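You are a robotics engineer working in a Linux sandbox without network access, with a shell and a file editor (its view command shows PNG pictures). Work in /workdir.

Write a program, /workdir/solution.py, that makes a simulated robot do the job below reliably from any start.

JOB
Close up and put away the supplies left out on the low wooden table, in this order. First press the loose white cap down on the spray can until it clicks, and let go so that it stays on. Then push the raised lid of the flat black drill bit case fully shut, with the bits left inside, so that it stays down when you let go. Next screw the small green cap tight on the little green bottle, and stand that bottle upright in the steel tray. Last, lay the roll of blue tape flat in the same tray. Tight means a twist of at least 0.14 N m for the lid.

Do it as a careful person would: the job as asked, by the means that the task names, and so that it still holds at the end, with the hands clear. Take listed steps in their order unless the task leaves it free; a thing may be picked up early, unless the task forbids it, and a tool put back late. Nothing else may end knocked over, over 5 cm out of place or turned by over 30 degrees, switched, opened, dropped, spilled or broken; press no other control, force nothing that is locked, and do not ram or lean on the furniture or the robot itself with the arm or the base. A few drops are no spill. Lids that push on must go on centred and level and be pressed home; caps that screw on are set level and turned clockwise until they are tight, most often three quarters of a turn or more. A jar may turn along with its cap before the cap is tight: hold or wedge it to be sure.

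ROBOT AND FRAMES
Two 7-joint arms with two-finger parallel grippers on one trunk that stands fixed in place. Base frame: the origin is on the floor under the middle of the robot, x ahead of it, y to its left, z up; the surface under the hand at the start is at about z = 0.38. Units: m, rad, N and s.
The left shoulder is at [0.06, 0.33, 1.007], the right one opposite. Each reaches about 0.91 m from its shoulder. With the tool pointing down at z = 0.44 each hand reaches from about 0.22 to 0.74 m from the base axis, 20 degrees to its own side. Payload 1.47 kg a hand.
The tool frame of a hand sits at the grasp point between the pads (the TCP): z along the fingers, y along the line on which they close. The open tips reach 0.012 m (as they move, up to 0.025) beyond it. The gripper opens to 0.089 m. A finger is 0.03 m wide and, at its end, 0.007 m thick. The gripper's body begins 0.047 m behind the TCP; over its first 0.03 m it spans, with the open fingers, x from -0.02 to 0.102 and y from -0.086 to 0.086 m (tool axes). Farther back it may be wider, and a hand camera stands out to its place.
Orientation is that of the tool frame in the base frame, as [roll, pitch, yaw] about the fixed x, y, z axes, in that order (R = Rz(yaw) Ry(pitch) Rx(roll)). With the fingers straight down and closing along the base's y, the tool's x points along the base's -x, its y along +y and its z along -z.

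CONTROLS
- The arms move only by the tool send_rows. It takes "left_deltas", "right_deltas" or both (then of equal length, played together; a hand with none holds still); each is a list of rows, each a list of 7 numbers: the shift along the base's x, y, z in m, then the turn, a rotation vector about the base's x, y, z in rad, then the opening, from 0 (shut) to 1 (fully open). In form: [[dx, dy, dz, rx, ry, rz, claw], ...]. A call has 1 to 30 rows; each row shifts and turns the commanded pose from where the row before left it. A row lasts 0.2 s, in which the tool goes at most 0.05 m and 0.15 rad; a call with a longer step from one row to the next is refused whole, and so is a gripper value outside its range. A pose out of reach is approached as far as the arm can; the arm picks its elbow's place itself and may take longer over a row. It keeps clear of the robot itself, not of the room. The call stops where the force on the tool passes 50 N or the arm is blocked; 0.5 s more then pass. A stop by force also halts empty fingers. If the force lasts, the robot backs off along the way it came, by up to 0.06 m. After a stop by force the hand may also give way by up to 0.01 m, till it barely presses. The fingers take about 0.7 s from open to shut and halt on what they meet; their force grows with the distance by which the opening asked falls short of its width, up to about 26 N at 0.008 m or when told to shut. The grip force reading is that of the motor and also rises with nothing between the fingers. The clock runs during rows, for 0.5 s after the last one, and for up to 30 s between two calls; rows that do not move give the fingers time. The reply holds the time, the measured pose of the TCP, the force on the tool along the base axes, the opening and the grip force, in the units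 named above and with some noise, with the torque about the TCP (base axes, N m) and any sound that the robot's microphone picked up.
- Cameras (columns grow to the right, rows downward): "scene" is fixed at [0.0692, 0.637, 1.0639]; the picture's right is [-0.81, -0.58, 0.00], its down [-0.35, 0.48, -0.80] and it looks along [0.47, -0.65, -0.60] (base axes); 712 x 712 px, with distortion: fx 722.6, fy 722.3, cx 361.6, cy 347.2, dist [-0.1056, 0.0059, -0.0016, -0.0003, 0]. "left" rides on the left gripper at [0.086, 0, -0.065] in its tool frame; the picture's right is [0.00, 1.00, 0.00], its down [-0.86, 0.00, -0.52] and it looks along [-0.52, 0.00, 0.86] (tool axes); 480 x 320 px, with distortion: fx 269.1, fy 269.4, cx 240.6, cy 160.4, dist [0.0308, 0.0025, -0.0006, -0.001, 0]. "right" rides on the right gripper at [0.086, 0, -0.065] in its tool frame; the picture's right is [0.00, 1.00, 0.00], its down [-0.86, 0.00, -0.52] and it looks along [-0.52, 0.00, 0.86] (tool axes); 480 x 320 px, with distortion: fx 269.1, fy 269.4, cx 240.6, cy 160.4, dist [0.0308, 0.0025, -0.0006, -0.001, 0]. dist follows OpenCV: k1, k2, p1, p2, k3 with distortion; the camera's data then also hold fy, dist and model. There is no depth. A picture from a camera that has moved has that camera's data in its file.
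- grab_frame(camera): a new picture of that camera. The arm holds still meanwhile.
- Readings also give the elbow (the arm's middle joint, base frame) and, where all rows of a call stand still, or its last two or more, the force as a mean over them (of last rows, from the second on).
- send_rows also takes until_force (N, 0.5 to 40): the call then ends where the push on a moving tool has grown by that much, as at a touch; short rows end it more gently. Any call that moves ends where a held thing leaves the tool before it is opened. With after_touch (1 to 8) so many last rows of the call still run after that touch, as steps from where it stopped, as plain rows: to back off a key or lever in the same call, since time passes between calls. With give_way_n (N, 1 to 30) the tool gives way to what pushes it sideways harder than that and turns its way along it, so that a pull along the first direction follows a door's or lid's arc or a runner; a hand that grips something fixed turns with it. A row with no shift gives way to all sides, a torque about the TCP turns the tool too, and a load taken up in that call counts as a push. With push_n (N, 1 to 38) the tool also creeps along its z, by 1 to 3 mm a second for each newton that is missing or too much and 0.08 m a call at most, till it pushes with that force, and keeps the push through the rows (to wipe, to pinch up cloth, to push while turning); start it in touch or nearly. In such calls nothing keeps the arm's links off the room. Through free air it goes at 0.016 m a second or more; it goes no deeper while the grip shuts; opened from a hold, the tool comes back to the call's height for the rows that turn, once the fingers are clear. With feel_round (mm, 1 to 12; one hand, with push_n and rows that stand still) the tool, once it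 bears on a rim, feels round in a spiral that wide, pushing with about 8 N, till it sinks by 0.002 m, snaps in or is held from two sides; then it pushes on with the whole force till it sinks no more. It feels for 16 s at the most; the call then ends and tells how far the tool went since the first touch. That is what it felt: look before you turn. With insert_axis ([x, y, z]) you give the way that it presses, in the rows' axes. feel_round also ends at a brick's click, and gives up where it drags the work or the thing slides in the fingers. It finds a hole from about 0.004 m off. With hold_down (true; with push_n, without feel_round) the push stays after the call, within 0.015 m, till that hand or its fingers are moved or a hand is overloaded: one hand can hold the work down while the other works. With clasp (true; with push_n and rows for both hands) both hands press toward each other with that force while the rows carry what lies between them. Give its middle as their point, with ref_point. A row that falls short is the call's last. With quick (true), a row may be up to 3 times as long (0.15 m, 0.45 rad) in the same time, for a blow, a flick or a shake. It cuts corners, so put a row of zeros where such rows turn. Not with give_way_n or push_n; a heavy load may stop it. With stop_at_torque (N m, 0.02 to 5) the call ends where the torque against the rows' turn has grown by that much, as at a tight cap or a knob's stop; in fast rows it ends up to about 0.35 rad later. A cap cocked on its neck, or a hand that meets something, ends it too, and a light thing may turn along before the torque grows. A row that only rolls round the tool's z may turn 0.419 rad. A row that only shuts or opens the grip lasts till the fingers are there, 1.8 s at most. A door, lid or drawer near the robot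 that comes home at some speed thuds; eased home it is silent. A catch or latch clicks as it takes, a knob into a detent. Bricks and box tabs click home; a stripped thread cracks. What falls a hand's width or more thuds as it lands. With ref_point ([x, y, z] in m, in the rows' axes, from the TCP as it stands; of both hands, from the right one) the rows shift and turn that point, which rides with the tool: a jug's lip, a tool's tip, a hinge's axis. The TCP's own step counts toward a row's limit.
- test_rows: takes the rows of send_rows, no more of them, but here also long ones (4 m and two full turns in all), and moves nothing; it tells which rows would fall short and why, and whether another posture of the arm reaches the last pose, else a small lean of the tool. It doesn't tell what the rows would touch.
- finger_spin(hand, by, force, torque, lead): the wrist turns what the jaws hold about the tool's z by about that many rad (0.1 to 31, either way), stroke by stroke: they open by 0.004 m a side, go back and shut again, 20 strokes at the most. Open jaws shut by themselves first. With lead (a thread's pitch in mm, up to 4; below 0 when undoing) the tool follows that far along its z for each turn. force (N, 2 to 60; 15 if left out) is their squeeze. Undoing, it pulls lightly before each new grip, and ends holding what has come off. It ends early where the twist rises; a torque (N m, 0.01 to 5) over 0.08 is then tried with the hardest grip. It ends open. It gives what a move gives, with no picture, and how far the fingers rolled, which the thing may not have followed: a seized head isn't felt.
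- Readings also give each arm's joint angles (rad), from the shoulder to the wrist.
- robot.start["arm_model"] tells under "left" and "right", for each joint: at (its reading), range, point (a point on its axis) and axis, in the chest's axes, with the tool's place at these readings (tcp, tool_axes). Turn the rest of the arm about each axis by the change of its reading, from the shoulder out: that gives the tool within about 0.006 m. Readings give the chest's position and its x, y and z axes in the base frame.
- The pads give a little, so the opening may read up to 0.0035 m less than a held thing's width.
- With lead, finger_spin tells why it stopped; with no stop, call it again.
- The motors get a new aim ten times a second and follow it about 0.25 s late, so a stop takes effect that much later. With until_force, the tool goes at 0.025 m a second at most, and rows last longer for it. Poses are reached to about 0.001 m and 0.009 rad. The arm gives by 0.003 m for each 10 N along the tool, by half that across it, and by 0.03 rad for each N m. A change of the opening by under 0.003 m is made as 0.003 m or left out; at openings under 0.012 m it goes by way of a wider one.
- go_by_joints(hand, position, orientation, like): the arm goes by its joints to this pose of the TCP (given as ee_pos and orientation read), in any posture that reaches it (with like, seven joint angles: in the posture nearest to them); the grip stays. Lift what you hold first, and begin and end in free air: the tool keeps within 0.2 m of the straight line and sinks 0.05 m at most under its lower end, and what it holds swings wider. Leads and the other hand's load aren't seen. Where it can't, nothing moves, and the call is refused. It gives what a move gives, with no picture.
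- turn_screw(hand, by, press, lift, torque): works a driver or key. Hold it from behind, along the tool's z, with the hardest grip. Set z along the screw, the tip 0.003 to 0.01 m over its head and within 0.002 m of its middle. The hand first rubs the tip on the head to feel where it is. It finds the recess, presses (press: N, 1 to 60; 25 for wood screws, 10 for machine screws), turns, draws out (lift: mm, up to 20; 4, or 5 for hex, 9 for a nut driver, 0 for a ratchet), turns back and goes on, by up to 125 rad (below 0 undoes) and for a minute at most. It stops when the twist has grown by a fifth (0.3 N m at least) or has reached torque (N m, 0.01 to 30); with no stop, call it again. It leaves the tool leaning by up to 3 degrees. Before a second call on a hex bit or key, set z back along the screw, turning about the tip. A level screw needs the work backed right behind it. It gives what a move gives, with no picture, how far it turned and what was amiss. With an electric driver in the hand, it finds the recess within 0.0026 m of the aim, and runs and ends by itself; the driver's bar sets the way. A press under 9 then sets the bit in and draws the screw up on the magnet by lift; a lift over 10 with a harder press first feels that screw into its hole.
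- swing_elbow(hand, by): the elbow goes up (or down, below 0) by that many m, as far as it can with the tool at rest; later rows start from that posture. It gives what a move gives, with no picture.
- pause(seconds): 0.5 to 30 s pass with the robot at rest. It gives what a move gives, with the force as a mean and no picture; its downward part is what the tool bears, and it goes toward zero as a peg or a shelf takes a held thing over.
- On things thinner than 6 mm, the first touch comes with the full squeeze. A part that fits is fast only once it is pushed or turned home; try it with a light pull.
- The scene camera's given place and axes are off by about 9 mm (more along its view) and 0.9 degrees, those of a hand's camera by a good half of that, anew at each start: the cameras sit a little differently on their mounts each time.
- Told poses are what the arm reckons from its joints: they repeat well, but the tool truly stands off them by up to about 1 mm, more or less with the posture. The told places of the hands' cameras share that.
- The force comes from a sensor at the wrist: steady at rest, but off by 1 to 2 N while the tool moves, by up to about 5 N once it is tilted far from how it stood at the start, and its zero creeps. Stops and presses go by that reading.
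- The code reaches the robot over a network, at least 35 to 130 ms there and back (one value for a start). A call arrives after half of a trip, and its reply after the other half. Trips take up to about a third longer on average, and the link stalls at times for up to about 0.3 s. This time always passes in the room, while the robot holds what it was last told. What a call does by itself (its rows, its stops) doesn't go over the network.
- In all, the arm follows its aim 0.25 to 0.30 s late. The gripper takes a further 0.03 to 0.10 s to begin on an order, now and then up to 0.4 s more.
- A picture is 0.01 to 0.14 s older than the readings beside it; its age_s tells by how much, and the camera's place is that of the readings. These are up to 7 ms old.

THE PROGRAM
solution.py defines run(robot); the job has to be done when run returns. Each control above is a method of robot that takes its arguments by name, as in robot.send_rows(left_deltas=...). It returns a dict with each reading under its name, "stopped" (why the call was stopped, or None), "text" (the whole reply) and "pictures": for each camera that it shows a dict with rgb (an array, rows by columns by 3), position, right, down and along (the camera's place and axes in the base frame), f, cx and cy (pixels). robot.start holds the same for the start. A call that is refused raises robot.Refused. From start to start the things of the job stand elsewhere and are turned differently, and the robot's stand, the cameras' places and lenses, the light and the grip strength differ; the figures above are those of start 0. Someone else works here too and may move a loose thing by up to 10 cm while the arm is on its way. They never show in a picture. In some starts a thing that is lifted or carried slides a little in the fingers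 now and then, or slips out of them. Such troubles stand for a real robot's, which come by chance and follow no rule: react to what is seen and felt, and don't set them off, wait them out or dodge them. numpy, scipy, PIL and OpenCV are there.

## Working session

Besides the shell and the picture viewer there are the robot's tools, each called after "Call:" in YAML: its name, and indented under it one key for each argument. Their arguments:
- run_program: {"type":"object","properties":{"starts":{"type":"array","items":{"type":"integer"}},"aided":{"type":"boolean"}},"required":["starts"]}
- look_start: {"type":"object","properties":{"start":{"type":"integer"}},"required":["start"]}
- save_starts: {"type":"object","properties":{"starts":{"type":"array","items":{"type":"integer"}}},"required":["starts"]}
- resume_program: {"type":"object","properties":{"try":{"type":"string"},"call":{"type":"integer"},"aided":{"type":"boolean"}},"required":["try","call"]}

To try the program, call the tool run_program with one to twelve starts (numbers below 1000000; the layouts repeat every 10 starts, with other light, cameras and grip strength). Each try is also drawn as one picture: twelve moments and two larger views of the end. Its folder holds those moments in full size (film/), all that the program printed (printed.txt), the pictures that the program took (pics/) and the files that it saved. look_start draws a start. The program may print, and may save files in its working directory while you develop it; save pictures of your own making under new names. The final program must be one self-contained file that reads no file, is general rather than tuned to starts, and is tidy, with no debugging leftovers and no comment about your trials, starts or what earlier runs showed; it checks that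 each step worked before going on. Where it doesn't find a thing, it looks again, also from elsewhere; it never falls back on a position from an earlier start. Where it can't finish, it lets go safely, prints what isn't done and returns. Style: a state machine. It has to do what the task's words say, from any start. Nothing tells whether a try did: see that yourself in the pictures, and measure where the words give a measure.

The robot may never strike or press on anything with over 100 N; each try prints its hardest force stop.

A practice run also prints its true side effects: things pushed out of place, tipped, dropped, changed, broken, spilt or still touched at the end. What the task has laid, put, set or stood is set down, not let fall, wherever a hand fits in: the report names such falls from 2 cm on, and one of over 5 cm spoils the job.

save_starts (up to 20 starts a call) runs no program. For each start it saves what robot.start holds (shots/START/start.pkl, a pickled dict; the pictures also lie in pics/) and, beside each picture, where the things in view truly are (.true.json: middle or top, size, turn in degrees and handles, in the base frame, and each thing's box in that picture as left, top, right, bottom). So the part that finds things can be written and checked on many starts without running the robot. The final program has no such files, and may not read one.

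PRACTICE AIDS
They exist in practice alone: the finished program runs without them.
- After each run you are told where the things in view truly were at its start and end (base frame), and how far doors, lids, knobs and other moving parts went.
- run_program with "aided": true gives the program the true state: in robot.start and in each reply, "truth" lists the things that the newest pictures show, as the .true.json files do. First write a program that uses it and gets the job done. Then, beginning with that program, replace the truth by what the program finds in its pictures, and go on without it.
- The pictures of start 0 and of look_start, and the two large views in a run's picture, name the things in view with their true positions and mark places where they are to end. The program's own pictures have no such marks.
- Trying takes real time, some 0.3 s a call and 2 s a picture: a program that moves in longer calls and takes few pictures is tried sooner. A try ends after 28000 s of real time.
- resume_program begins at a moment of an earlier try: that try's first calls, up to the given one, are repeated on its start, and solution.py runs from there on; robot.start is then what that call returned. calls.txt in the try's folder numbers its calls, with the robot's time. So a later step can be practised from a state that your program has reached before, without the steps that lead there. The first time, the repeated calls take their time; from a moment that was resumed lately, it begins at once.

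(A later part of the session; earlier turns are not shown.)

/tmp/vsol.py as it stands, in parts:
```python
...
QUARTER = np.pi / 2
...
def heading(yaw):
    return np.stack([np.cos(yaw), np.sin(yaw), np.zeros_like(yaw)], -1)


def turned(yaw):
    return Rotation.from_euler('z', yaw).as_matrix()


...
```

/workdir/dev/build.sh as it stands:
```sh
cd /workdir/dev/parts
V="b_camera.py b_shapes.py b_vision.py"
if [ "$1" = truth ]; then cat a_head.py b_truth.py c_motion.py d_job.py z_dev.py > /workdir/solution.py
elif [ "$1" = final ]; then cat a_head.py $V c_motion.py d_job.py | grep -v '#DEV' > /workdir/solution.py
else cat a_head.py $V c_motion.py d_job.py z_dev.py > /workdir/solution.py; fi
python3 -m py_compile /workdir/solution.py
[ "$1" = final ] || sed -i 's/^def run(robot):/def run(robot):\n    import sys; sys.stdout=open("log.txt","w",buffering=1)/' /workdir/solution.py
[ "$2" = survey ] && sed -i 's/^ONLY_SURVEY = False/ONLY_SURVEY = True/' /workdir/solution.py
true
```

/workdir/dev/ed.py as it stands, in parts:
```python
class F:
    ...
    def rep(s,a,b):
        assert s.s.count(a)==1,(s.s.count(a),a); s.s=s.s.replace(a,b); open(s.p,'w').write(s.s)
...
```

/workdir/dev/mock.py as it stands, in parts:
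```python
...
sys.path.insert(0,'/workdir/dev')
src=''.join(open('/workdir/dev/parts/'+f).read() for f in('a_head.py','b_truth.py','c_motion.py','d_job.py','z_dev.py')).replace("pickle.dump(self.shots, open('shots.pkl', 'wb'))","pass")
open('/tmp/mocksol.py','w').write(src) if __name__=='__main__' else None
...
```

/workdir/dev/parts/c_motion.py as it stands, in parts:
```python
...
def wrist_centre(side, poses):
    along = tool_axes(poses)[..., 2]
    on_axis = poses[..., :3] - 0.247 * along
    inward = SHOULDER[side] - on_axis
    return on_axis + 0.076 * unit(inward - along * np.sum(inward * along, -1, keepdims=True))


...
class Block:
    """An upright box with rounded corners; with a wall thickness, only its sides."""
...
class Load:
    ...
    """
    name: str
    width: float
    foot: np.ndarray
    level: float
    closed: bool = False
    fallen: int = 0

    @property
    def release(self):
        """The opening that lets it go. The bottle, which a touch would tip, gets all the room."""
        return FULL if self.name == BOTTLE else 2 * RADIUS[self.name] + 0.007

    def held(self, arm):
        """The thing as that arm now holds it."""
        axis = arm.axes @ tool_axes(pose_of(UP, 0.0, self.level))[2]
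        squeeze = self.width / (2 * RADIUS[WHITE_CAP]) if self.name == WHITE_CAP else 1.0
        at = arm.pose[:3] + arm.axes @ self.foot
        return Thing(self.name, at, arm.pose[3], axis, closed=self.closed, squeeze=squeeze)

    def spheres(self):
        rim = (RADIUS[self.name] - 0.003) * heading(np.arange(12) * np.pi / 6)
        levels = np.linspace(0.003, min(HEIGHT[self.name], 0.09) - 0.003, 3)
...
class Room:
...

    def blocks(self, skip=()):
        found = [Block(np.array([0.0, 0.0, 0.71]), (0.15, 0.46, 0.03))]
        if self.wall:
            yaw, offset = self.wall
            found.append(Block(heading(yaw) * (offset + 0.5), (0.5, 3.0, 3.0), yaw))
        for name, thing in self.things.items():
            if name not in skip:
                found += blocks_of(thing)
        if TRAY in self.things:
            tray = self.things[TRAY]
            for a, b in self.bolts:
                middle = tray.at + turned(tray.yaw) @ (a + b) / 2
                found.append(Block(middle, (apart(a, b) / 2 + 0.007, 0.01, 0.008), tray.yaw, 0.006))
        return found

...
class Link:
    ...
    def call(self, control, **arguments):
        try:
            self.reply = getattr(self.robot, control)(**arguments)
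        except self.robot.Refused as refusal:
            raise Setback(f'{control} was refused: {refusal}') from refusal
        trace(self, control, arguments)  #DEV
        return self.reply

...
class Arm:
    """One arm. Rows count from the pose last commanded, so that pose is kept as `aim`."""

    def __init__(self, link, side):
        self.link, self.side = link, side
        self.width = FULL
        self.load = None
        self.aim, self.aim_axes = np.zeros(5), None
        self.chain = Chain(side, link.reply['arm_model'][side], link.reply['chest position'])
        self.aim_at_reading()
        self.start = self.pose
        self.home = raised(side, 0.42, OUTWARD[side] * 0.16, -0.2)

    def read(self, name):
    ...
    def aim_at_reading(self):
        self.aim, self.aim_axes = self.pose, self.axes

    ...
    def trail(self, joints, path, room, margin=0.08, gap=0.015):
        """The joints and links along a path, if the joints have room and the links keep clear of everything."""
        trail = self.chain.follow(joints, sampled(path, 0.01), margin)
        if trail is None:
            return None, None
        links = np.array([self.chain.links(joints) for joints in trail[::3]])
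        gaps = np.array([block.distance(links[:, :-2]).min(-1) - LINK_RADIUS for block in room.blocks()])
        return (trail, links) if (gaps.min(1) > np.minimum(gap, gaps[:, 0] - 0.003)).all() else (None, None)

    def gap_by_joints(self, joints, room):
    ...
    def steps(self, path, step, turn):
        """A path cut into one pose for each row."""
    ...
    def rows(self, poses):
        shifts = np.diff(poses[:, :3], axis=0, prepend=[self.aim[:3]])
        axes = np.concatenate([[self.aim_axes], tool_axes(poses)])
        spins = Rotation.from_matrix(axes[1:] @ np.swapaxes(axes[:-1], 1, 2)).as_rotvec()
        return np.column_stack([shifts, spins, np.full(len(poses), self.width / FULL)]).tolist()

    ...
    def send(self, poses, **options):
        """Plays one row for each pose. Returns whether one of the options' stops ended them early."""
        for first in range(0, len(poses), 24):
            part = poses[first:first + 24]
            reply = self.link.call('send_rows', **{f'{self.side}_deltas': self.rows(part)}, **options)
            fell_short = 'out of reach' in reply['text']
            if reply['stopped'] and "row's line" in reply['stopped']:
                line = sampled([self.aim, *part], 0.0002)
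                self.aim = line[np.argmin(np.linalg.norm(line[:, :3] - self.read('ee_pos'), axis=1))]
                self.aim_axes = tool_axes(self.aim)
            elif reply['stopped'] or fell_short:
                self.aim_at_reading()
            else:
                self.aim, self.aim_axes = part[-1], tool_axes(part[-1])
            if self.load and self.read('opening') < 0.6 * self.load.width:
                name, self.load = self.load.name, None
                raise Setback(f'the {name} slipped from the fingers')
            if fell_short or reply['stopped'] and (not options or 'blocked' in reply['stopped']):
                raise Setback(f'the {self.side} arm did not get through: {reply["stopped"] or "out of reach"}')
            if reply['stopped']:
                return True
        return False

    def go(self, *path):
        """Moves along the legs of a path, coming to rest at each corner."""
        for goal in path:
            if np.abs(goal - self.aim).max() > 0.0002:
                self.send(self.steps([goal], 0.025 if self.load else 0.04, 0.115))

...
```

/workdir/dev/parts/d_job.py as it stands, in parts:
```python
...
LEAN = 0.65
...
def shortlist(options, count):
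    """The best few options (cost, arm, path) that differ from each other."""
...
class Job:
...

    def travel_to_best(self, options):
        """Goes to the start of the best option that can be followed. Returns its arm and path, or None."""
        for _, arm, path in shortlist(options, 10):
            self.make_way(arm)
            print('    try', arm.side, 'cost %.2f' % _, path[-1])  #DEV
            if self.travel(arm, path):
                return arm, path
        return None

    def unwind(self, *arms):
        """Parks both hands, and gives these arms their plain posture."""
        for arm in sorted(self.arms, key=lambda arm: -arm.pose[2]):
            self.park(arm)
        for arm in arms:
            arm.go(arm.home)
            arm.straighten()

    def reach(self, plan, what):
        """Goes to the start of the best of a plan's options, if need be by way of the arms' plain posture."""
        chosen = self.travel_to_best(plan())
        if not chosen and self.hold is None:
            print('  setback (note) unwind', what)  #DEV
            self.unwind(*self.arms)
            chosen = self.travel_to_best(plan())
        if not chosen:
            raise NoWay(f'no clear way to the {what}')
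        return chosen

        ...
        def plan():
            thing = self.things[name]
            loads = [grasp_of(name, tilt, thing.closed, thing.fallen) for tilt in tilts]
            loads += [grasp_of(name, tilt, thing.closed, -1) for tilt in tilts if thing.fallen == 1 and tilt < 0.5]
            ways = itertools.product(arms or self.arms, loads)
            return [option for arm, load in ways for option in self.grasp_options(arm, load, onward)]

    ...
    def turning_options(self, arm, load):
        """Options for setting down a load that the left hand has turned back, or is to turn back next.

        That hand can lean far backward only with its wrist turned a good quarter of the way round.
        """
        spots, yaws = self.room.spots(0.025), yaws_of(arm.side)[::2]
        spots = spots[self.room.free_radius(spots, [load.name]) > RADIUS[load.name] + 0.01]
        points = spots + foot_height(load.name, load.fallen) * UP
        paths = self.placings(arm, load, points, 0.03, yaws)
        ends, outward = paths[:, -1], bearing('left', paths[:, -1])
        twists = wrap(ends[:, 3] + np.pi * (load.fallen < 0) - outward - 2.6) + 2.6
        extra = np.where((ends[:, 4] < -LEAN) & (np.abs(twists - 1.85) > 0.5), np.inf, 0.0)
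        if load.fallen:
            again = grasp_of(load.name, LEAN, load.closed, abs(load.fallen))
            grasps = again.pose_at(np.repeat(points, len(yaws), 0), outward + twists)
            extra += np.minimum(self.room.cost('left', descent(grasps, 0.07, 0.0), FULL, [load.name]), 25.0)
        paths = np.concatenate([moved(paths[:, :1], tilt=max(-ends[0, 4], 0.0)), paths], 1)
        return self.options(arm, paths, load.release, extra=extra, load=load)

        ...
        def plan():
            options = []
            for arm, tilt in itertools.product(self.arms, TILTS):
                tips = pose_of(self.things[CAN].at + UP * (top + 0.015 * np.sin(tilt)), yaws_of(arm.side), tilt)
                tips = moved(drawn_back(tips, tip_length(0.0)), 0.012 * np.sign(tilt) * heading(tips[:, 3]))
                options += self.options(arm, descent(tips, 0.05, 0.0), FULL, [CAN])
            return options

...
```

```bash
cd /workdir/dev; cat > p69.py <<'EOF'
from ed import F
f=F('c_motion.py')
f.rep('''    def blocks(self, skip=()):
        found = [Block(np.array([0.0, 0.0, 0.71]), (0.15, 0.46, 0.03))]
        if self.wall:
            yaw, offset = self.wall
            found.append(Block(heading(yaw) * (offset + 0.5), (0.5, 3.0, 3.0), yaw))
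''','''    def blocks(self, skip=()):
        """The robot's stand, the wall, the motorcycle off the table's left front corner, and what is on the table."""
        found = [Block(np.array([0.0, 0.0, 0.71]), (0.15, 0.46, 0.03))]
        if self.wall:
            yaw, offset = self.wall
            found.append(Block(heading(yaw) * (offset + 0.5), (0.5, 3.0, 3.0), yaw))
        if self.footprints:
            end = np.max(self.footprints @ heading(yaw + QUARTER))
            found.append(Block(turned(yaw) @ [offset - 0.85, end + 0.61, 0.0], (0.3, 0.5, 0.82), yaw, 0.1))
''')
f.rep('''    """One arm. Rows count from the pose last commanded, so that pose is kept as `aim`."""
''','''    """One arm. Rows count from the pose last commanded, so that pose is kept as `aim`.

    `barred` lists the joints at which something unseen has held the arm up.
    """
''')
f.rep('''        self.load = None
        self.aim, self.aim_axes = np.zeros(5), None
''','''        self.load = None
        self.barred = []
        self.aim, self.aim_axes = np.zeros(5), None
''')
f.rep('''        if trail is None:
            return None, None
        links =''','''        if trail is None:
            return None, None
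        for offs in (np.abs(trail - barred)[:, :6].max(1) for barred in self.barred):
            if offs.min() < min(0.25, offs[0] - 0.02):
                return None, None
        links =''')
f.rep('''            part = poses[first:first + 24]
            reply =''','''            part, start = poses[first:first + 24], self.aim
            reply =''')
f.rep('''            if fell_short or reply['stopped'] and (not options or 'blocked' in reply['stopped']):
                raise''','''            held_up = reply['stopped'] and (not options or 'blocked' in reply['stopped'])
            if held_up:
                self.back_out(np.array([start, *part]))
            if held_up or fell_short:
                raise''')
f.rep('''    def go(self, *path):
''','''    def back_out(self, way):
        """Goes back along the way on which the arm has been held up."""
        self.barred.append(self.joints)
        reached = np.linalg.norm((way - self.pose) * [1, 1, 1, 0.25, 0.25], axis=1).argmin()
        poses = self.steps(way[:max(reached, 1)][::-1], 0.04, 0.115)[:8]
        self.link.call('send_rows', **{f'{self.side}_deltas': self.rows(poses)})
        self.aim_at_reading()

    def go(self, *path):
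''')
EOF
python3 p69.py; cat fall.py; sed -n 1,200p mock.py
```

```text
"""righting in the kinematic mock: python3 fall.py A B"""
import sys, subprocess
if __name__=='__main__': subprocess.run('python3 mock.py 0 0',shell=True)
import mock, numpy as np, io, contextlib, time
from dataclasses import replace
S=mock.S
class M(mock.Mock):
    def setup(s,thing): s.th=thing; s.grip=None; s.low=9; s.picks=0
    def send_rows(s,until_force=None,**k):
        if not hasattr(s,'th'): return super().send_rows(until_force=until_force,**k)
        (key,rows),=k.items(); h=key[:-7]; s.t+=.5; name=s.th.name; H,R_=S.HEIGHT[name],S.RADIUS[name]
        for r in rows:
            s.t+=.2; p,R=s.cmd[h]; p=p+r[:3]; R=mock.Rot.from_rotvec(r[3:6]).as_matrix()@R; s.cmd[h]=[p,R]; w=r[6]*.0888; c=s.chain[h]
            for fr in (.25,.33,.5,1,1):
                x,Q,P,A=c.forward(s.q[h]); e=np.append(p-x,.3*mock.Rot.from_matrix(R@Q.T).as_rotvec())*fr; J=np.hstack([np.cross(A,x-P),.3*A])
                s.q[h]=s.q[h]+J@np.linalg.solve(J.T@J+1e-4*np.eye(6),e)
            if c.margins(s.q[h]).min()<0: print('  LIMIT setback',h,s.q[h])
            if s.grip and s.grip[0]==h and w>0:
                s.grip=None; f=s.th.fallen; yaw=np.arctan2(-s.th.axis[1],-s.th.axis[0]) if f==1 else 0.
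                s.th=S.posed(S.Thing(name,np.append(s.th.at[:2],.38),closed=s.th.closed),f,yaw)
            if not(s.grip and s.grip[0]==h):
                s.open[h]=w
                if w==0:
                    s.grip=(h,(s.th.at-p)@R,s.th.axis@R); s.open[h]=.058 if name==S.WHITE_CAP else .042; s.picks+=1
            if s.grip and s.grip[0]==h:
                s.th=replace(s.th,at=p+R@s.grip[1],axis=R@s.grip[2]); a=s.th.axis[2]
                pen=.38-(s.th.at[2]+min(0,a*H)-R_*np.sqrt(max(0,1-a*a)))
                if pen>0 and until_force:
                    s.cmd[h][0]=p+[0,0,pen]; s.th.at[2]+=pen; return s.reply('stopped',"row's line")
                if pen>.001: print('  setback scrape %.3f'%pen)
            hs=S.hand_spheres(s.open[h]); s.low=min(s.low,((p+hs[:,:3]@R.T)[:,2]-hs[:,3]).min()-.38)
        return s.reply()
def one(seed):
    o=io.StringIO(); rng=np.random.default_rng(seed); kind=seed//10%3; res='FAIL'
    with contextlib.redirect_stdout(o):
        m=M(seed); job=S.Job(m); job.survey(); name=S.BOTTLE if kind==2 else S.WHITE_CAP
        was=job.things.pop(name); yaw,off=job.room.wall
        while True:
            mid=was.at+(job.things[S.TRAY if kind==2 else S.CAN].at-was.at)*rng.uniform(0,.7)+[*rng.normal(0,.06,2),0]; a=rng.uniform(-np.pi,np.pi)
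            th=S.posed(S.Thing(name,mid+(kind>0)*S.HEIGHT[name]/2*S.heading(a),closed=kind==2 and seed%2==0),1 if kind else 2,a*(kind>0))
            pts=th.at+np.linspace(0,1,5)[:,None]*th.axis*S.HEIGHT[name]; pts[:,2]=.38
            if job.room.free_radius(pts).min()>S.RADIUS[name]+.008 and (off-pts@S.heading(yaw)<.41).all() and pts[:,0].min()>.25: break
        m.setup(th); job.things[name]=th; sg=job.sight; find=sg.find
        def f(n,*a,**k):
            if n!=name: return find(n,*a,**k)
            job.things[n]=replace(m.th); return True
        sg.find=f; sg.inspect_load=lambda *a: None
        t0=time.process_time(); T0=m.t
        try:
            for _ in range(2):
                if job.things[name].fallen: print('STEP'); job.set_upright()
            res='ok' if m.th.fallen==0 else 'NOT'
        except S.Setback as e: print('  setback',e)
    txt=o.getvalue(); open(f'/tmp/fall{seed}.txt','w').write(txt)
    return f"{seed} {'inv lie bot'.split()[kind]} {res} at={th.at[:2].round(2)} wall={off-th.at@S.heading(yaw):.2f} yaw={S.wrap(th.yaw-yaw):.1f} picks={m.picks} t={m.t-T0:.0f} cpu={time.process_time()-t0:.0f} low={1000*m.low:.0f} "+' | '.join(l.strip()[8:] for l in txt.split('\n') if 'setback' in l)[:150]
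if __name__=='__main__':
    from multiprocessing import Pool
    with Pool(2) as p:
        for r in p.imap(one,range(int(sys.argv[1]),int(sys.argv[2]))): print(r,flush=True)
"""kinematic mock for planner tests"""
import numpy as np, pickle, sys, io, contextlib, copy, time, importlib.util, os
from scipy.spatial.transform import Rotation as Rot
sys.path.insert(0,'/workdir/dev')
src=''.join(open('/workdir/dev/parts/'+f).read() for f in('a_head.py','b_truth.py','c_motion.py','d_job.py','z_dev.py')).replace("pickle.dump(self.shots, open('shots.pkl', 'wb'))","pass")
open('/tmp/mocksol.py','w').write(src) if __name__=='__main__' else None
sys.path.insert(0,'/tmp'); import mocksol as S
from ds import load
A=-0.579; n=np.array([np.cos(A),np.sin(A)]); t=np.array([-n[1],n[0]])
LAY=[load(k) for k in range(10)]
LAY=[(T,{s['cam']:s['pose'] for s in Sh if s['tag']=='start'}) for Sh,T in LAY]
SIZE={'spray can':(.033,.179),'wcap':(.033,.051),'empty oil bottle':(.022,.128),'gcap':(.014,.016),'insulating tape':(.031,.019)}
class Refused(Exception): pass
def layout(seed):
    rng=np.random.default_rng(seed); T,poses=copy.deepcopy(LAY[seed%10])
    if seed<10: return T,poses
    piv=np.array(T['drill bit case lid']['pivot'][:2]); wall=0.614+(piv-[0.538,0.06])@n
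    def put(nm,s,d): T[nm]['centre'][:2]=list(n*(wall-d)+t*(piv@t+s))
    def ok():
        r=S.Room(); sg=S.Sight.__new__(S.Sight); sg.room=r; sg.T={}; sg.first=False; sg.rng=np.random.default_rng(0); sg.note(list(T.values())); sg.survey([])
        for nm in (S.CAN,S.WHITE_CAP,S.BOTTLE,S.GREEN_CAP,S.TAPE):
            p=r.things[nm].at
            if r.free_radius(p[None],[nm])[0]<S.RADIUS[nm]+0.015: return False
            if not(0.055<wall-p[:2]@n<0.40 and (p[:2]-piv)@t<0.23): return False
        tr=r.things[S.TRAY]; pts=tr.at+S.grid([-.08,-.04,0,.04,.08],[-.055,0,.055],[0])@S.turned(tr.yaw).T
        return r.free_radius(pts,[S.TRAY]).min()>-0.012 and min(b.distance(pts+[0,0,.01]).min() for b in S.blocks_of(r.things[S.CASE]))>0.01 and 0.1<wall-tr.at[:2]@n<0.40
    T0=copy.deepcopy(T)
    while True:
        T.update(copy.deepcopy(T0))
        if seed%20<10:
            put('spray can',rng.uniform(-.43,-.03),rng.uniform(.06,.21)); put('empty oil bottle',rng.uniform(.03,.23),rng.uniform(.06,.17))
            put('insulating tape',rng.uniform(-.08,.06),rng.uniform(.29,.39)); put('parts tray',rng.uniform(-.23,-.1),rng.uniform(.19,.39)); T['parts tray']['yaw']=rng.uniform(-180,180)
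        else:
            nm=rng.choice(list(SIZE)+['parts tray']); a=rng.uniform(0,6.28); T[nm]['centre'][:2]=list(np.array(T[nm]['centre'][:2])+rng.uniform(.04,.1)*np.array([np.cos(a),np.sin(a)]))
        with contextlib.redirect_stdout(io.StringIO()):
            if ok(): return T,poses
def restand(T,seed):
    rng=np.random.default_rng(seed+77); c=np.array(T['drill bit case']['centre'][:2])
    for _ in range(999):
        new=np.array([rng.choice([.46,.51,.56,.61]),rng.choice(np.arange(-.24,.27,.05))]); d=new-c
        P=np.array([T[k]['centre'][:2] for k in list(SIZE)+['parts tray','drill bit case']])+d
        if .57<.604+(new-[.51,.06])@n and P[:,0].min()>.25 and np.minimum(*(np.linalg.norm(P-[.06,y],axis=1) for y in(.33,-.33))).max()<.71: break
    else: d=np.zeros(2)
    for v in T.values():
        for k in('centre','pivot'):
            if v.get(k): v[k]=[*(np.array(v[k][:2])+d),v[k][2]]
    wall=.604+(c+d-[.51,.06])@n; st={}
    for h,lo,hi in(('left',[-.18,.13],[.13,.28]),('right',[-.17,-.29],[.04,-.17])):
        while True:
            p=c+d+rng.uniform(lo,hi)
            if wall-p@n>.07 and np.linalg.norm(p-S.SHOULDER[h][:2])<.7: break
        st[h]=np.array([*p,rng.uniform(.69,.8)])
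    return d,st
class Mock:
    Refused=Refused
    def __init__(s,seed):
        s.T,poses=layout(seed); s.cmd={h:[np.array(poses[h][0]),poses[h][1]] for h in('left','right')}; s.open={h:.0888 for h in s.cmd}; s.held={h:None for h in s.cmd}; s.t=0; s.calls=0
        s.model=pickle.load(open(f'/workdir/shots/{seed%10}/start.pkl','rb'))['arm_model']; s.chain={h:S.Chain(h,s.model[h],[0,0,1.007]) for h in s.cmd}; s.q={h:s.chain[h].rest.copy() for h in s.cmd}; s.cmd={h:[s.chain[h].tcp,np.diag([-1,1,-1.])] for h in s.cmd}
        s.cap0=LAY[seed%10][0]['gcap']['centre']; s.scoot=(9,0); s.armgap=9
        s.d=np.zeros(2)
        if seed>=1000:
            s.d,st=restand(s.T,seed); s.cap0=np.array(s.cap0[:2])+s.d
            for h,c in s.chain.items():
                for p in np.linspace(s.cmd[h][0],st[h],40).tolist()+[st[h]]*5: s.q[h]=s.q[h]+c.step(s.q[h],np.array([*p,0,0]))
                s.cmd[h][0]=st[h]
        s.high={}; s.thread=0; s.twist=0; s.F={h:0 for h in s.cmd}; s.pen={h:0 for h in s.cmd}; s.snapped=False
        s.start=s.reply(); s.start['truth']=s.truth(); s.start['pictures']={}; s.start['arm_model']=s.model; s.start['chest position']=[0,0,1.007]
    def truth(s): return copy.deepcopy(list(s.T.values()))
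    def reply(s,text='',stopped=None):
        r=dict(text=text,stopped=stopped,time=round(s.t,1))
        for h,(p,R) in s.cmd.items():
            r.update({h+'_ee_pos':(p+[0,0,s.pen[h]]).round(4).tolist(),h+'_orientation':Rot.from_matrix(R).as_euler('xyz').round(3).tolist(),h+'_contact_force':[0,0,s.pen[h]*1700],h+'_torque':[0,0,s.twist],h+'_opening':s.open[h],h+'_joint angles':s.q[h].round(3).tolist()})
        return r
    def grab_frame(s,camera): return dict(pictures={camera:None},truth=s.truth())
    def go_by_joints(s,hand,position,orientation,like):
        c=s.chain[hand]; P=np.array([c.forward(q)[0] for q in np.linspace(s.q[hand],like,15)]); line=np.linspace(P[0],P[-1],40)
        dev=np.linalg.norm(P[:,None]-line,axis=-1).min(1).max(); sink=min(P[0,2],P[-1,2])-P[:,2].min(); print('  BYJ %.3f %.3f'%(dev,sink))
        assert np.linalg.norm(P[-1]-position)<.003 and np.abs(c.forward(np.array(like))[1]-Rot.from_euler('xyz',orientation).as_matrix()).max()<.01
        if dev>0.19 or sink>0.045: print('  setback (note) joints dev %.3f sink %.3f'%(dev,sink))
        s.q[hand]=np.array(like); s.cmd[hand]=[np.array(position),Rot.from_euler('xyz',orientation).as_matrix()]; s.t+=2; return s.reply()
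    def test_rows(s,**k): return dict(text='ok')
    def foot(s,nm): return np.array([*s.T[nm]['centre'][:2],s.T[nm]['foot_top_z'][0]])
    def setfoot(s,nm,f):
        H=SIZE[nm][1]; s.T[nm]['centre']=[f[0],f[1],f[2]+H/2]; s.T[nm]['foot_top_z']=[f[2],f[2]+H]
    def support(s,nm,f):
        if nm=='wcap' and S.apart(f,s.foot('spray can'))<.01: return .527
        if nm=='gcap' and S.apart(f,s.foot('empty oil bottle'))<.01: return .498
        return .384 if S.apart(f,s.T['parts tray']['centre'])<.06 else .38
    def send_rows(s,until_force=None,stop_at_torque=None,push_n=None,feel_round=None,**k):
        (key,rows),=k.items(); h=key[:-7]; s.calls+=1; s.t+=.5; text=''
        for r in rows:
            assert np.linalg.norm(r[:3])<=.05 and np.linalg.norm(r[3:6])<=.15 and 0<=r[6]<=1,r
            s.t+=.2; p,R=s.cmd[h]; p=p+r[:3]; R=Rot.from_rotvec(r[3:6]).as_matrix()@R; s.cmd[h]=[p,R]; w=r[6]*.0888
            c=s.chain[h]
            for fr in (.25,.33,.5,1,1):
                x,Q,P,A=c.forward(s.q[h]); e=np.append(p-x,.3*Rot.from_matrix(R@Q.T).as_rotvec())*fr; J=np.hstack([np.cross(A,x-P),.3*A])
                s.q[h]=s.q[h]+J@np.linalg.solve(J.T@J+1e-4*np.eye(6),e)
            if h=='left':
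                cap=s.cap0; L=c.links(s.q[h]); g=S.Block(np.array([cap[0]-.22,cap[1]+.31+.3,.41]),(.13,.3,.41)).distance(L).min()-.052
                if g<s.scoot[0]: s.scoot=(g,s.t)
            if s.held['right'] and s.held['right'][0]=='empty oil bottle' and h=='left':
                s.armgap=min(s.armgap,S.link_gap(c.links(s.q[h]),s.chain['right'].links(s.q['right'])))
            if c.margins(s.q[h]).min()<0 and s.t>12: print('  LIMIT setback',h,s.q[h]); s.q[h]=np.clip(s.q[h],*c.limits)
            if s.held[h] and w>s.open[h]: s.held[h]=None; s.twist=0
            if not s.held[h]:
                s.open[h]=w
                if w==0:
                    for nm,(rad,H) in SIZE.items():
                        f=s.foot(nm); tip=p+.018*R[:,2]
                        if S.apart(tip,f)<.012 and f[2]<tip[2]<f[2]+H:
                            s.held[h]=(nm,(f-p)@R); s.open[h]=.022 if nm=='empty oil bottle' and tip[2]-f[2]>.1 else 2*rad
                            if nm=='empty oil bottle' and tip[2]-f[2]>.1 and s.thread>0: s.open[h]=.028
                            if nm=='empty oil bottle' or nm=='gcap' and s.thread>0 and s.held['right']: 
                                if s.thread>0 and h=='left' and s.held['right']: continue
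                            if nm=='gcap' and s.thread>0 and (h=='right' or not s.held['right']): s.held[h]=('empty oil bottle',(s.foot('empty oil bottle')-p)@R)
                    if s.held['right'] and h=='left' and S.apart(p,s.foot('gcap'))<.005 and s.foot('gcap')[2]>.49: s.held[h]=('gcap',(s.foot('gcap')-p)@R); s.open[h]=.028
            pen=0
            if s.held[h]:
                nm,off=s.held[h]; f=p+R@off; z=s.support(nm,f); pen=max(0,z-f[2]); f[2]+=pen
                if nm=='gcap' and z>.49 and f[2]<.5 and r[5]<-.02:
                    s.thread-=r[5]; s.twist=max(0,(s.thread-4.1)*.4); pen=0
                    if stop_at_torque and s.twist>stop_at_torque: return s.reply('stopped','torque')
                if nm=='empty oil bottle' and s.thread>0: s.setfoot('gcap',f+[0,0,.116])
                if f[2]>.43: s.high[nm[:4]]=s.high.get(nm[:4],0)+np.linalg.norm(r[:3])
                s.setfoot(nm,f)
                if nm=='wcap' and z>.5 and pen>.007 and not s.snapped: s.snapped=True; text='heard: snap'
            elif w==0 and S.apart(p,s.T['drill bit case']['centre'])<.065:
                low=p[2]+.0243*R[2,2]-.015*abs(R[2,0]); pen=max(0,.4055-low)
                if pen: s.T['drill bit case lid']['now']=0
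            s.pen[h]=pen
            if pen and until_force: s.cmd[h][0]=p+[0,0,pen]; s.pen[h]=0; return s.reply('stopped',"row's line")
        return s.reply(text)
_rec=S.Job.recover
def rec(self):
    if self.setbacks>1: raise Refused('too many')
    return _rec(self)
S.Job.recover=rec
def one(seed):
    o=io.StringIO(); t0=time.process_time()
    with contextlib.redirect_stdout(o):
        m=Mock(seed)
        try: S.run(m)
        except BaseException:
            import traceback; print(traceback.format_exc())
    txt=o.getvalue(); open(f'/tmp/mock{seed}.txt','w').write(txt)
    L=txt.split('\n'); costs=[]
    return f"{seed} case={(100*np.array(m.T['drill bit case']['centre'][:2])).round().astype(int).tolist()} {'DONE' if 'job is done' in txt else 'FAIL'} t={m.t:.0f} scoot={1000*m.scoot[0]:.0f}@{m.scoot[1]:.0f} arms={1000*m.armgap:.0f} high={ {k:int(100*v) for k,v in m.high.items()} } tries={txt.count('    try ')} calls={m.calls} cpu={time.process_time()-t0:.0f} {' '.join(costs)} "+' | '.join(l.strip() for l in L if 'setback' in l)[:200]+(txt[-500:] if 'Traceback' in txt else '')
if __name__=='__main__':
    from multiprocessing import Pool
    with Pool(2) as p:
        for r in p.imap(one,range(int(sys.argv[1]),int(sys.argv[2]))): print(r,flush=True)
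```

```bash
cd /workdir/dev; time OMP_NUM_THREADS=1 timeout 570 python3 mock.py 0 30 2>&1 | cut -c1-220
```

```text
0 case=[51, 1] DONE t=314 scoot=102@130 arms=46 high={'wcap': 66, 'gcap': 123, 'empt': 25, 'insu': 16} tries=27 calls=188 cpu=31  
1 case=[51, 1] DONE t=311 scoot=119@122 arms=38 high={'wcap': 47, 'gcap': 108, 'empt': 29, 'insu': 21} tries=23 calls=187 cpu=17  
2 case=[56, 6] DONE t=300 scoot=127@124 arms=42 high={'wcap': 38, 'empt': 56, 'gcap': 125, 'insu': 23} tries=23 calls=180 cpu=15  
3 case=[51, 11] DONE t=320 scoot=149@129 arms=68 high={'wcap': 42, 'empt': 50, 'gcap': 108, 'insu': 51} tries=26 calls=189 cpu=18  
4 case=[51, 6] DONE t=319 scoot=124@139 arms=42 high={'wcap': 52, 'empt': 46, 'gcap': 118, 'insu': 36} tries=23 calls=190 cpu=17  
5 case=[51, 6] DONE t=321 scoot=160@135 arms=42 high={'wcap': 56, 'empt': 55, 'gcap': 123, 'insu': 13} tries=23 calls=185 cpu=17  
6 case=[51, 1] DONE t=305 scoot=97@180 arms=55 high={'wcap': 45, 'gcap': 104, 'empt': 30, 'insu': 25} tries=23 calls=184 cpu=17  
7 case=[51, 11] DONE t=316 scoot=144@130 arms=47 high={'wcap': 44, 'empt': 43, 'gcap': 115, 'insu': 12} tries=24 calls=191 cpu=16  
8 case=[51, -19] DONE t=303 scoot=60@182 arms=36 high={'wcap': 56, 'gcap': 105, 'empt': 19, 'insu': 16} tries=23 calls=188 cpu=13  
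9 case=[51, 1] DONE t=300 scoot=105@154 arms=38 high={'wcap': 47, 'gcap': 104, 'empt': 29, 'insu': 19} tries=23 calls=180 cpu=17  
10 case=[51, 1] DONE t=311 scoot=102@127 arms=49 high={'wcap': 55, 'empt': 62, 'gcap': 122, 'insu': 16} tries=23 calls=187 cpu=17  
11 case=[51, 1] DONE t=311 scoot=119@122 arms=38 high={'wcap': 40, 'gcap': 108, 'empt': 29, 'insu': 21} tries=23 calls=187 cpu=16  
12 case=[56, 6] DONE t=303 scoot=143@124 arms=42 high={'wcap': 38, 'empt': 56, 'gcap': 127, 'insu': 23} tries=23 calls=184 cpu=16  
13 case=[51, 11] DONE t=306 scoot=148@122 arms=59 high={'wcap': 42, 'gcap': 114, 'empt': 31, 'insu': 35} tries=26 calls=189 cpu=17  
14 case=[51, 6] DONE t=306 scoot=109@160 arms=34 high={'wcap': 47, 'gcap': 104, 'empt': 21, 'insu': 33} tries=28 calls=188 cpu=28  
15 case=[51, 6] DONE t=309 scoot=110@155 arms=34 high={'wcap': 56, 'gcap': 104, 'empt': 26, 'insu': 17} tries=23 calls=181 cpu=17  
16 case=[51, 1] DONE t=308 scoot=95@187 arms=56 high={'wcap': 45, 'gcap': 103, 'empt': 29, 'insu': 25} tries=23 calls=186 cpu=16  
17 case=[51, 11] DONE t=318 scoot=144@130 arms=46 high={'wcap': 44, 'empt': 42, 'gcap': 115, 'insu': 19} tries=24 calls=192 cpu=16  
18 case=[51, -19] DONE t=300 scoot=60@180 arms=35 high={'wcap': 56, 'gcap': 105, 'empt': 24, 'insu': 21} tries=23 calls=188 cpu=12  
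19 case=[51, 1] DONE t=300 scoot=137@151 arms=38 high={'wcap': 47, 'gcap': 109, 'empt': 33, 'insu': 19} tries=23 calls=180 cpu=18  
20 case=[51, 1] DONE t=289 scoot=96@106 arms=36 high={'wcap': 40, 'gcap': 112, 'empt': 23, 'insu': 15} tries=21 calls=171 cpu=14  
21 case=[51, 1] DONE t=305 scoot=86@156 arms=44 high={'wcap': 45, 'gcap': 106, 'empt': 23, 'insu': 24} tries=23 calls=189 cpu=16  
22 case=[56, 6] DONE t=302 scoot=127@121 arms=61 high={'wcap': 40, 'empt': 41, 'gcap': 113, 'insu': 18} tries=23 calls=187 cpu=13  
23 case=[51, 11] DONE t=304 scoot=148@124 arms=45 high={'wcap': 40, 'gcap': 117, 'empt': 17, 'insu': 44} tries=25 calls=182 cpu=16  
24 case=[51, 6] DONE t=311 scoot=93@164 arms=59 high={'wcap': 46, 'gcap': 105, 'empt': 20, 'insu': 28} tries=23 calls=190 cpu=15  
25 case=[51, 6] DONE t=310 scoot=124@130 arms=54 high={'wcap': 71, 'empt': 39, 'gcap': 117, 'insu': 53} tries=28 calls=185 cpu=26  setback (note) unwind spray can
26 case=[51, 1] DONE t=301 scoot=119@124 arms=43 high={'wcap': 37, 'empt': 45, 'gcap': 108, 'insu': 20} tries=23 calls=188 cpu=15  
27 case=[51, 11] DONE t=349 scoot=142@128 arms=68 high={'wcap': 48, 'empt': 41, 'gcap': 107, 'insu': 48} tries=25 calls=207 cpu=22  setback (note) unwind tape | setback (note) relay tape
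28 case=[51, -19] DONE t=301 scoot=52@180 arms=48 high={'wcap': 50, 'gcap': 105, 'empt': 34, 'insu': 29} tries=23 calls=184 cpu=10  
29 case=[51, 1] DONE t=309 scoot=120@126 arms=48 high={'wcap': 40, 'gcap': 118, 'empt': 22, 'insu': 11} tries=23 calls=188 cpu=15  
real	4m28.775s
user	8m30.584s
sys	0m4.002s
```

```bash
cd /workdir/dev; time OMP_NUM_THREADS=1 timeout 575 python3 fall.py 0 20 2>&1 | cut -c1-250
```

```text
0 inv ok at=[ 0.32 -0.23] wall=0.24 yaw=0.6 picks=4 t=122 cpu=89 low=8 (note) unwind place for the white cap | (note) unwind white cap | (note) relay white cap | (note) unwind white cap | (note) relay white cap
1 inv FAIL at=[ 0.41 -0.16] wall=0.20 yaw=0.6 picks=2 t=50 cpu=39 low=8 (note) unwind place for the white cap | (note) unwind place for the white cap | no clear way to the place for the white cap
2 inv ok at=[ 0.31 -0.17] wall=0.30 yaw=0.6 picks=3 t=88 cpu=101 low=8 (note) unwind place for the white cap | (note) unwind white cap | (note) relay white cap
3 inv ok at=[ 0.27 -0.2 ] wall=0.24 yaw=0.6 picks=3 t=93 cpu=33 low=8 (note) unwind white cap | (note) relay white cap | (note) unwind place for the white cap
4 inv ok at=[ 0.4  -0.16] wall=0.18 yaw=0.6 picks=3 t=104 cpu=51 low=8 (note) unwind place for the white cap | (note) unwind white cap | (note) relay white cap | (note) unwind white cap
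5 inv ok at=[ 0.3  -0.15] wall=0.27 yaw=0.6 picks=4 t=124 cpu=67 low=8 (note) unwind white cap | (note) relay white cap | (note) unwind place for the white cap | (note) unwind white cap | (note) relay white cap | (note) u
6 inv FAIL at=[ 0.47 -0.31] wall=0.07 yaw=0.6 picks=2 t=46 cpu=28 low=8 (note) unwind white cap | (note) relay white cap | (note) unwind place for the white cap | no clear way to the place for the white cap
7 inv ok at=[ 0.38 -0.13] wall=0.19 yaw=0.6 picks=3 t=100 cpu=47 low=8 (note) unwind place for the white cap | (note) unwind white cap | (note) relay white cap | (note) unwind white cap
8 inv FAIL at=[ 0.27 -0.43] wall=0.28 yaw=0.6 picks=2 t=67 cpu=30 low=8 (note) unwind white cap | (note) relay white cap | (note) unwind place for the white cap | no clear way to the place for the white cap
9 inv ok at=[ 0.43 -0.31] wall=0.10 yaw=0.6 picks=4 t=125 cpu=65 low=8 (note) unwind white cap | (note) relay white cap | (note) unwind place for the white cap | (note) unwind white cap | (note) relay white cap | (note) u
10 lie FAIL at=[ 0.27 -0.44] wall=0.16 yaw=-1.6 picks=0 t=7 cpu=63 low=366 (note) unwind white cap | (note) relay white cap | (note) unwind white cap | no clear way to the white cap
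11 lie FAIL at=[ 0.34 -0.18] wall=0.25 yaw=2.4 picks=0 t=7 cpu=28 low=366 (note) unwind white cap | (note) relay white cap | (note) unwind white cap | no clear way to the white cap
12 lie ok at=[ 0.28 -0.12] wall=0.35 yaw=2.9 picks=2 t=63 cpu=34 low=9 (note) unwind white cap | (note) relay white cap | (note) unwind place for the white cap
13 lie ok at=[0.28 0.03] wall=0.36 yaw=-2.5 picks=1 t=32 cpu=12 low=9 (note) unwind place for the white cap
14 lie ok at=[ 0.34 -0.17] wall=0.23 yaw=2.8 picks=2 t=73 cpu=76 low=9 (note) unwind white cap | (note) relay white cap | (note) unwind place for the white cap
15 lie ok at=[ 0.46 -0.17] wall=0.13 yaw=-2.3 picks=2 t=66 cpu=41 low=9 (note) unwind white cap | (note) relay white cap | (note) unwind place for the white cap
16 lie FAIL at=[ 0.42 -0.12] wall=0.22 yaw=-0.4 picks=2 t=43 cpu=31 low=15 (note) unwind white cap | (note) relay white cap | (note) unwind place for the white cap | no clear way to the place for the white cap
17 lie ok at=[ 0.31 -0.11] wall=0.26 yaw=2.1 picks=2 t=60 cpu=39 low=9 (note) unwind white cap | (note) relay white cap | (note) unwind place for the white cap
18 lie FAIL at=[ 0.56 -0.37] wall=0.07 yaw=2.1 picks=0 t=8 cpu=21 low=366 (note) unwind white cap | (note) relay white cap | (note) unwind white cap | no clear way to the white cap
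19 lie FAIL at=[ 0.38 -0.17] wall=0.22 yaw=-2.2 picks=2 t=46 cpu=39 low=15 (note) unwind white cap | (note) relay white cap | (note) unwind place for the white cap | no clear way to the place for the white cap
real	8m11.833s
user	15m11.133s
sys	0m32.674s
```

```bash
cd /workdir/dev; for s in 1 6 8 16 19; do echo == $s; grep -v "^    [lr] \|look\|BYJ\|take up" /tmp/fall$s.txt | awk '/STEP/{p=1} p' | cut -c1-100 | tail -24 | head -14; done; cat t33.py
```

```text
== 1
    lowered True height -0.0
    try left cost 13.50 [ 0.4129 -0.0241  0.4194  0.9     0.65  ]
    try left cost 1.43 [ 0.468   0.2481  0.4104  2.1    -0.9208]
    try left cost 1.64 [ 0.4598  0.2276  0.4104  1.2    -0.9208]
    try left cost 1.66 [ 0.6209  0.2079  0.4104  2.1    -0.9208]
    try left cost 1.70 [ 0.5016  0.2003  0.4104  1.2    -0.9208]
    try left cost 1.78 [ 0.5744  0.1804  0.4104  1.8    -0.9208]
    try left cost 1.88 [ 0.4424  0.207   0.4104  1.8    -0.9208]
    try left cost 1.99 [ 0.6162  0.1531  0.4104  1.8    -0.9208]
    try left cost 2.04 [ 0.4979  0.2005  0.4104  1.8    -0.9208]
    try left cost 2.13 [ 0.6628  0.1805  0.4104  2.1    -0.9208]
    try left cost 2.42 [ 0.5261  0.1522  0.4104  1.8    -0.9208]
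  setback (note) unwind place for the white cap
    try left cost 1.49 [ 0.468   0.2481  0.4104  2.1    -0.9208]
== 6
    lowered True height -0.0
    try left cost 6.83 [0.4048 0.1628 0.4119 0.15   0.65  ]
    try left cost 1.80 [ 0.4573  0.2294  0.4178  1.2    -0.9208]
    try left cost 3.19 [ 0.43    0.1876  0.4178  1.2    -0.9208]
    try left cost 3.24 [ 0.4876  0.2516  0.4178  2.1    -0.9208]
    try left cost 3.68 [ 0.5056  0.2576  0.4178  1.2    -0.9208]
    try left cost 3.88 [ 0.4992  0.202   0.4178  1.2    -0.9208]
    try left cost 4.76 [ 0.3703  0.1067  0.4178  0.9    -0.9208]
    try left cost 6.02 [ 0.4018  0.0889  0.4178  1.5    -0.9208]
    try left cost 11.01 [ 0.4276  0.1658  0.4178  1.8    -0.9208]
    try left cost 26.30 [ 0.4774  0.1589  0.4178  1.5    -0.9208]
    try left cost 26.33 [ 0.4549  0.2077  0.4178  1.8    -0.9208]
  setback (note) unwind place for the white cap
    try left cost 1.78 [ 0.4573  0.2294  0.4178  1.2    -0.9208]
== 8
  setback (note) unwind white cap
  setback (note) relay white cap
    try right cost 2.39 [ 0.2742 -0.4309  0.4131 -2.85    0.3   ]
    try right cost 1.57 [ 0.543  -0.0325  0.4131 -1.2     0.3   ]
    lowered True height -0.0
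    try left cost 11.07 [ 0.542  -0.0302  0.4119  5.1     0.65  ]
    try left cost 5.28 [ 0.5015  0.0304  0.4178  1.2    -0.9208]
    try left cost 5.58 [ 0.4346 -0.0159  0.4178  0.9    -0.9208]
    try left cost 26.85 [ 0.5006 -0.0264  0.4178  1.5    -0.9208]
    try left cost 26.98 [ 0.4588  0.001   0.4178  1.5    -0.9208]
    try left cost 27.61 [ 0.5562 -0.0328  0.4178  1.5    -0.9208]
    try left cost 28.73 [ 0.5055  0.0642  0.4178  1.8    -0.9208]
    try left cost 29.58 [ 0.5288 -0.0747  0.4178  1.5    -0.9208]
    try left cost 30.24 [ 0.4733 -0.0682  0.4178  1.5    -0.9208]
== 16
    lowered True height 0.0
    try left cost 6.36 [0.4002 0.1498 0.4194 0.     0.65  ]
    try left cost 1.22 [ 0.3982  0.1485  0.4103  1.2    -0.9208]
    try left cost 1.29 [ 0.3944  0.1488  0.4103  1.8    -0.9208]
    try left cost 1.33 [ 0.4446  0.1771  0.4103  1.5    -0.9208]
    try left cost 1.62 [ 0.4473  0.2318  0.4103  2.1    -0.9208]
    try left cost 1.62 [ 0.4738  0.2186  0.4103  1.2    -0.9208]
    try left cost 1.69 [ 0.4363  0.1215  0.4103  1.8    -0.9208]
    try left cost 1.82 [ 0.5811  0.206   0.4103  1.8    -0.9208]
    try left cost 1.85 [ 0.4982  0.1706  0.4103  1.8    -0.9208]
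    try left cost 1.92 [ 0.502   0.1703  0.4103  1.2    -0.9208]
    try left cost 2.02 [ 0.369   0.1071  0.4103  1.5    -0.9208]
  setback (note) unwind place for the white cap
    try left cost 1.18 [ 0.3982  0.1485  0.4103  1.2    -0.9208]
== 19
    lowered True height -0.0
    try left cost 7.64 [ 0.3108 -0.1566  0.4194  3.7416  0.65  ]
    try left cost 1.32 [ 0.466   0.2495  0.4103  2.1    -0.9208]
    try left cost 1.37 [ 0.5078  0.2222  0.4103  2.1    -0.9208]
    try left cost 1.55 [ 0.5352  0.264   0.4103  2.1    -0.9208]
    try left cost 1.60 [ 0.5115  0.223   0.4103  1.5    -0.9208]
    try left cost 1.63 [ 0.4578  0.229   0.4103  1.2    -0.9208]
    try left cost 1.92 [ 0.4404  0.2084  0.4103  1.8    -0.9208]
    try left cost 2.11 [ 0.5378  0.1746  0.4103  1.8    -0.9208]
    try left cost 2.16 [ 0.5069  0.1671  0.4103  1.2    -0.9208]
    try left cost 2.22 [ 0.5388  0.2649  0.4103  1.5    -0.9208]
    try left cost 2.32 [ 0.2808 -0.1331  0.4103  1.2    -0.9208]
  setback (note) unwind place for the white cap
    try left cost 1.34 [ 0.466   0.2495  0.4103  2.1    -0.9208]
import fall, numpy as np, sys
S=fall.S
def rt(self,arm,path,gap=.015):
    r=orig(self,arm,path,gap)
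    if r is None and self.hold is None:
        back=[S.moved(path[-1],up=max(0,S.TRAVEL-path[-1][2])),self.room.parking[arm.side]]
        P=S.sampled([arm.aim,*path,*back],.01); t=arm.chain.follow(arm.joints,P,.08)
        if t is None:
            t=arm.chain.follow(arm.joints,P,-9); n=len(S.sampled([arm.aim,*path],.01))
            w='jump' if t is None else 'limit j%d %s'%(1+arm.chain.margins(t).min(0).argmin(),'back' if arm.chain.margins(t).min(1).argmin()>n else 'way')
        else:
            links=np.array([arm.chain.links(q) for q in t[::3]]); G=np.array([b.distance(links[:,:-2])-S.LINK_RADIUS for b in self.room.blocks()])
            b,k,l=np.unravel_index(G.argmin(),G.shape); n=len(S.sampled([arm.aim,*path],.01))//3
            w='wound' if abs(t[-1,4])>.6 else 'block%d link%d %s gap%.0f'%(b,l,'back' if k>n else 'way',1000*G.min())
        print('      why',w)
    return r
orig=S.Job.round_trip; S.Job.round_trip=rt
go=S.Job.grasp_options
def g(self,arm,load,onward):
    r=go(self,arm,load,onward); print('  grasp',arm.side,'f',load.fallen,'tilt %.2f'%(load.level+load.fallen*np.pi/2),'deliv',len(S.shortlist(onward(arm,load),6)),'best',r[0][0] if r else None); return r
S.Job.grasp_options=g
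for s in sys.argv[1:]:
    print(fall.one(int(s))); L=open(f'/tmp/fall{s}.txt').read().split('STEP',1)[1].split('\n'); last=None; n=0
    for l in L:
        if l.startswith(('    l ','    r ','    look')) or 'best None' in l and 'deliv 0' not in l: continue
        if l!=last: print(l[:110])
        last=l
```

```bash
cd /workdir/dev; cat > p70.py <<'EOF'
from ed import F
f=F('d_job.py')
f.rep('''    def travel_to_best(self, options):''','''    def travel_to_best(self, options, count=10):''')
f.rep('''in shortlist(options, 10):''','''in shortlist(options, count):''')
f.rep('''            self.unwind(*self.arms)
            chosen = self.travel_to_best(plan())
''','''            self.unwind(*self.arms)
            chosen = self.travel_to_best(plan(), 30)
''')
f.rep('''        extra = np.where((ends[:, 4] < -LEAN) & (np.abs(twists - 1.85) > 0.5), np.inf, 0.0)
''','''        beyond = wrist_centre(arm.side, ends) @ heading(self.room.wall[0] + QUARTER) - self.room.left_end
        extra = np.where((ends[:, 4] < -LEAN) & ((np.abs(twists - 1.85) > 0.5) | (beyond > -0.03)), np.inf, 0.0)
''')
f.rep('''        That hand can lean far backward only with its wrist turned a good quarter of the way round.
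''','''        That hand can lean far backward only with its wrist over the table and turned a good quarter of the way round.
''')
f=F('c_motion.py')
f.rep('''    def blocks(self, skip=()):
''','''    @property
    def left_end(self):
        """How far to the left along the wall things have stood."""
        return np.max(self.footprints @ heading(self.wall[0] + QUARTER))

    def blocks(self, skip=()):
''')
f.rep('''            end = np.max(self.footprints @ heading(yaw + QUARTER))
            found.append(Block(turned(yaw) @ [offset - 0.85, end + 0.61, 0.0], (0.3, 0.5, 0.82), yaw, 0.1))
''','''            found.append(Block(turned(yaw) @ [offset - 0.85, self.left_end + 0.61, 0.0], (0.3, 0.5, 0.82), yaw, 0.1))
''')
EOF
python3 p70.py; python3 mock.py 0 0; (OMP_NUM_THREADS=1 timeout 560 python3 t33.py 1 6 > /tmp/a1.txt 2>&1 & OMP_NUM_THREADS=1 timeout 560 python3 t33.py 8 16 19 > /tmp/a2.txt 2>&1; wait); grep -h "picks=" /tmp/a1.txt /tmp/a2.txt; cat /tmp/a1.txt /tmp/a2.txt | grep why | sed 's/gap.*//' | sort | uniq -c | sort -rn | head
```

```text
1 inv ok at=[ 0.41 -0.16] wall=0.20 yaw=0.6 picks=2 t=52 cpu=51 low=8 (note) unwind place for the white cap
6 inv FAIL at=[ 0.47 -0.31] wall=0.07 yaw=0.6 picks=4 t=133 cpu=140 low=8 (note) unwind white cap | (note) relay white cap | (note) unwind place for the white cap | (note) unwind white cap | (note) relay white cap | (note) u
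8 inv FAIL at=[ 0.27 -0.43] wall=0.28 yaw=0.6 picks=2 t=67 cpu=20 low=8 (note) unwind white cap | (note) relay white cap | (note) unwind place for the white cap | no clear way to the place for the white cap
16 lie FAIL at=[ 0.42 -0.12] wall=0.22 yaw=-0.4 picks=2 t=43 cpu=73 low=15 (note) unwind white cap | (note) relay white cap | (note) unwind place for the white cap | no clear way to the place for the white cap
19 lie ok at=[ 0.38 -0.17] wall=0.22 yaw=-2.2 picks=2 t=58 cpu=69 low=9 (note) unwind white cap | (note) relay white cap | (note) unwind place for the white cap
    132       why limit j2 way
     78       why block2 link8 way 
     45       why block2 link8 back 
     41       why wound
     26       why limit j5 back
     21       why jump
      9       why block2 link9 back 
      3       why block0 link5 way 
      3       why block0 link12 way 
      2       why limit j7 way
```

```bash
cd /workdir/dev; sh build.sh vision; cat parts/z_resume.py >> ../solution.py
```

```text
(no output)
```

Call:
resume_program:
  try: "053_start410"
  call: 65
  aided: true

```text
start 410: the program ran to its end; ended at 770 s after 450 calls; force stops 0; side effects: none; picture: runs/056_start410/film.png
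truly, at the start (base frame, m): spray can middle [0.383, -0.396, 0.469], turned 67.0 degrees; drill bit case lid middle [0.545, 0.01, 0.428], turned to 100.0 degrees (shut 0.0, open 120.0); empty oil bottle middle [0.7, 0.169, 0.444], turned -156.0 degrees; bolt dish top [0.311, 0.009, 0.384], turned -5.0 degrees; insulating tape middle [0.409, 0.137, 0.389], turned -175.0 degrees; lid middle [0.28, -0.17, 0.406], turned -90.0 degrees; lid middle [0.57, 0.25, 0.388], turned -90.0 degrees; job sheet middle [0.556, 0.135, 0.381], its own corners [[0.511, 0.214, 0.38], [0.466, 0.119, 0.381], [0.6, 0.057, 0.38], [0.645, 0.152, 0.38]], 100% lying open; drill bit case middle [0.51, 0.01, 0.39], turned -90.0 degrees; drill bit middle [0.524, 0.01, 0.387], turned -90.0 degrees; drill bit middle [0.51, 0.015, 0.387], turned -90.0 degrees; drill bit middle [0.496, 0.02, 0.387], turned -90.0 degrees
truly, at the end (base frame, m): spray can middle [0.383, -0.396, 0.469], turned 67.0 degrees; drill bit case lid middle [0.51, 0.009, 0.403], turned to -0.0 degrees (shut 0.0, open 120.0); empty oil bottle middle [0.265, 0.012, 0.448], turned -164.0 degrees; bolt dish top [0.311, 0.009, 0.384], turned -5.0 degrees; insulating tape middle [0.332, -0.003, 0.393], turned -158.0 degrees; lid middle [0.383, -0.396, 0.553], turned 177.0 degrees; seat lock hook middle [0.35, 0.64, 0.724], slid to -0.0 (shut 0.0, open 0.012); lid middle [0.265, 0.012, 0.508], turned -171.0 degrees
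truly, parts that move: drill bit case lid turns from 0 (shut) to 120 (open) degrees: 100 at the start, -0 to 100 on the way, -0 at the end; seat lock hook slides from 0 (shut) to 12 (open) mm: -0 at the start, -0 to -0 on the way, -0 at the end
```

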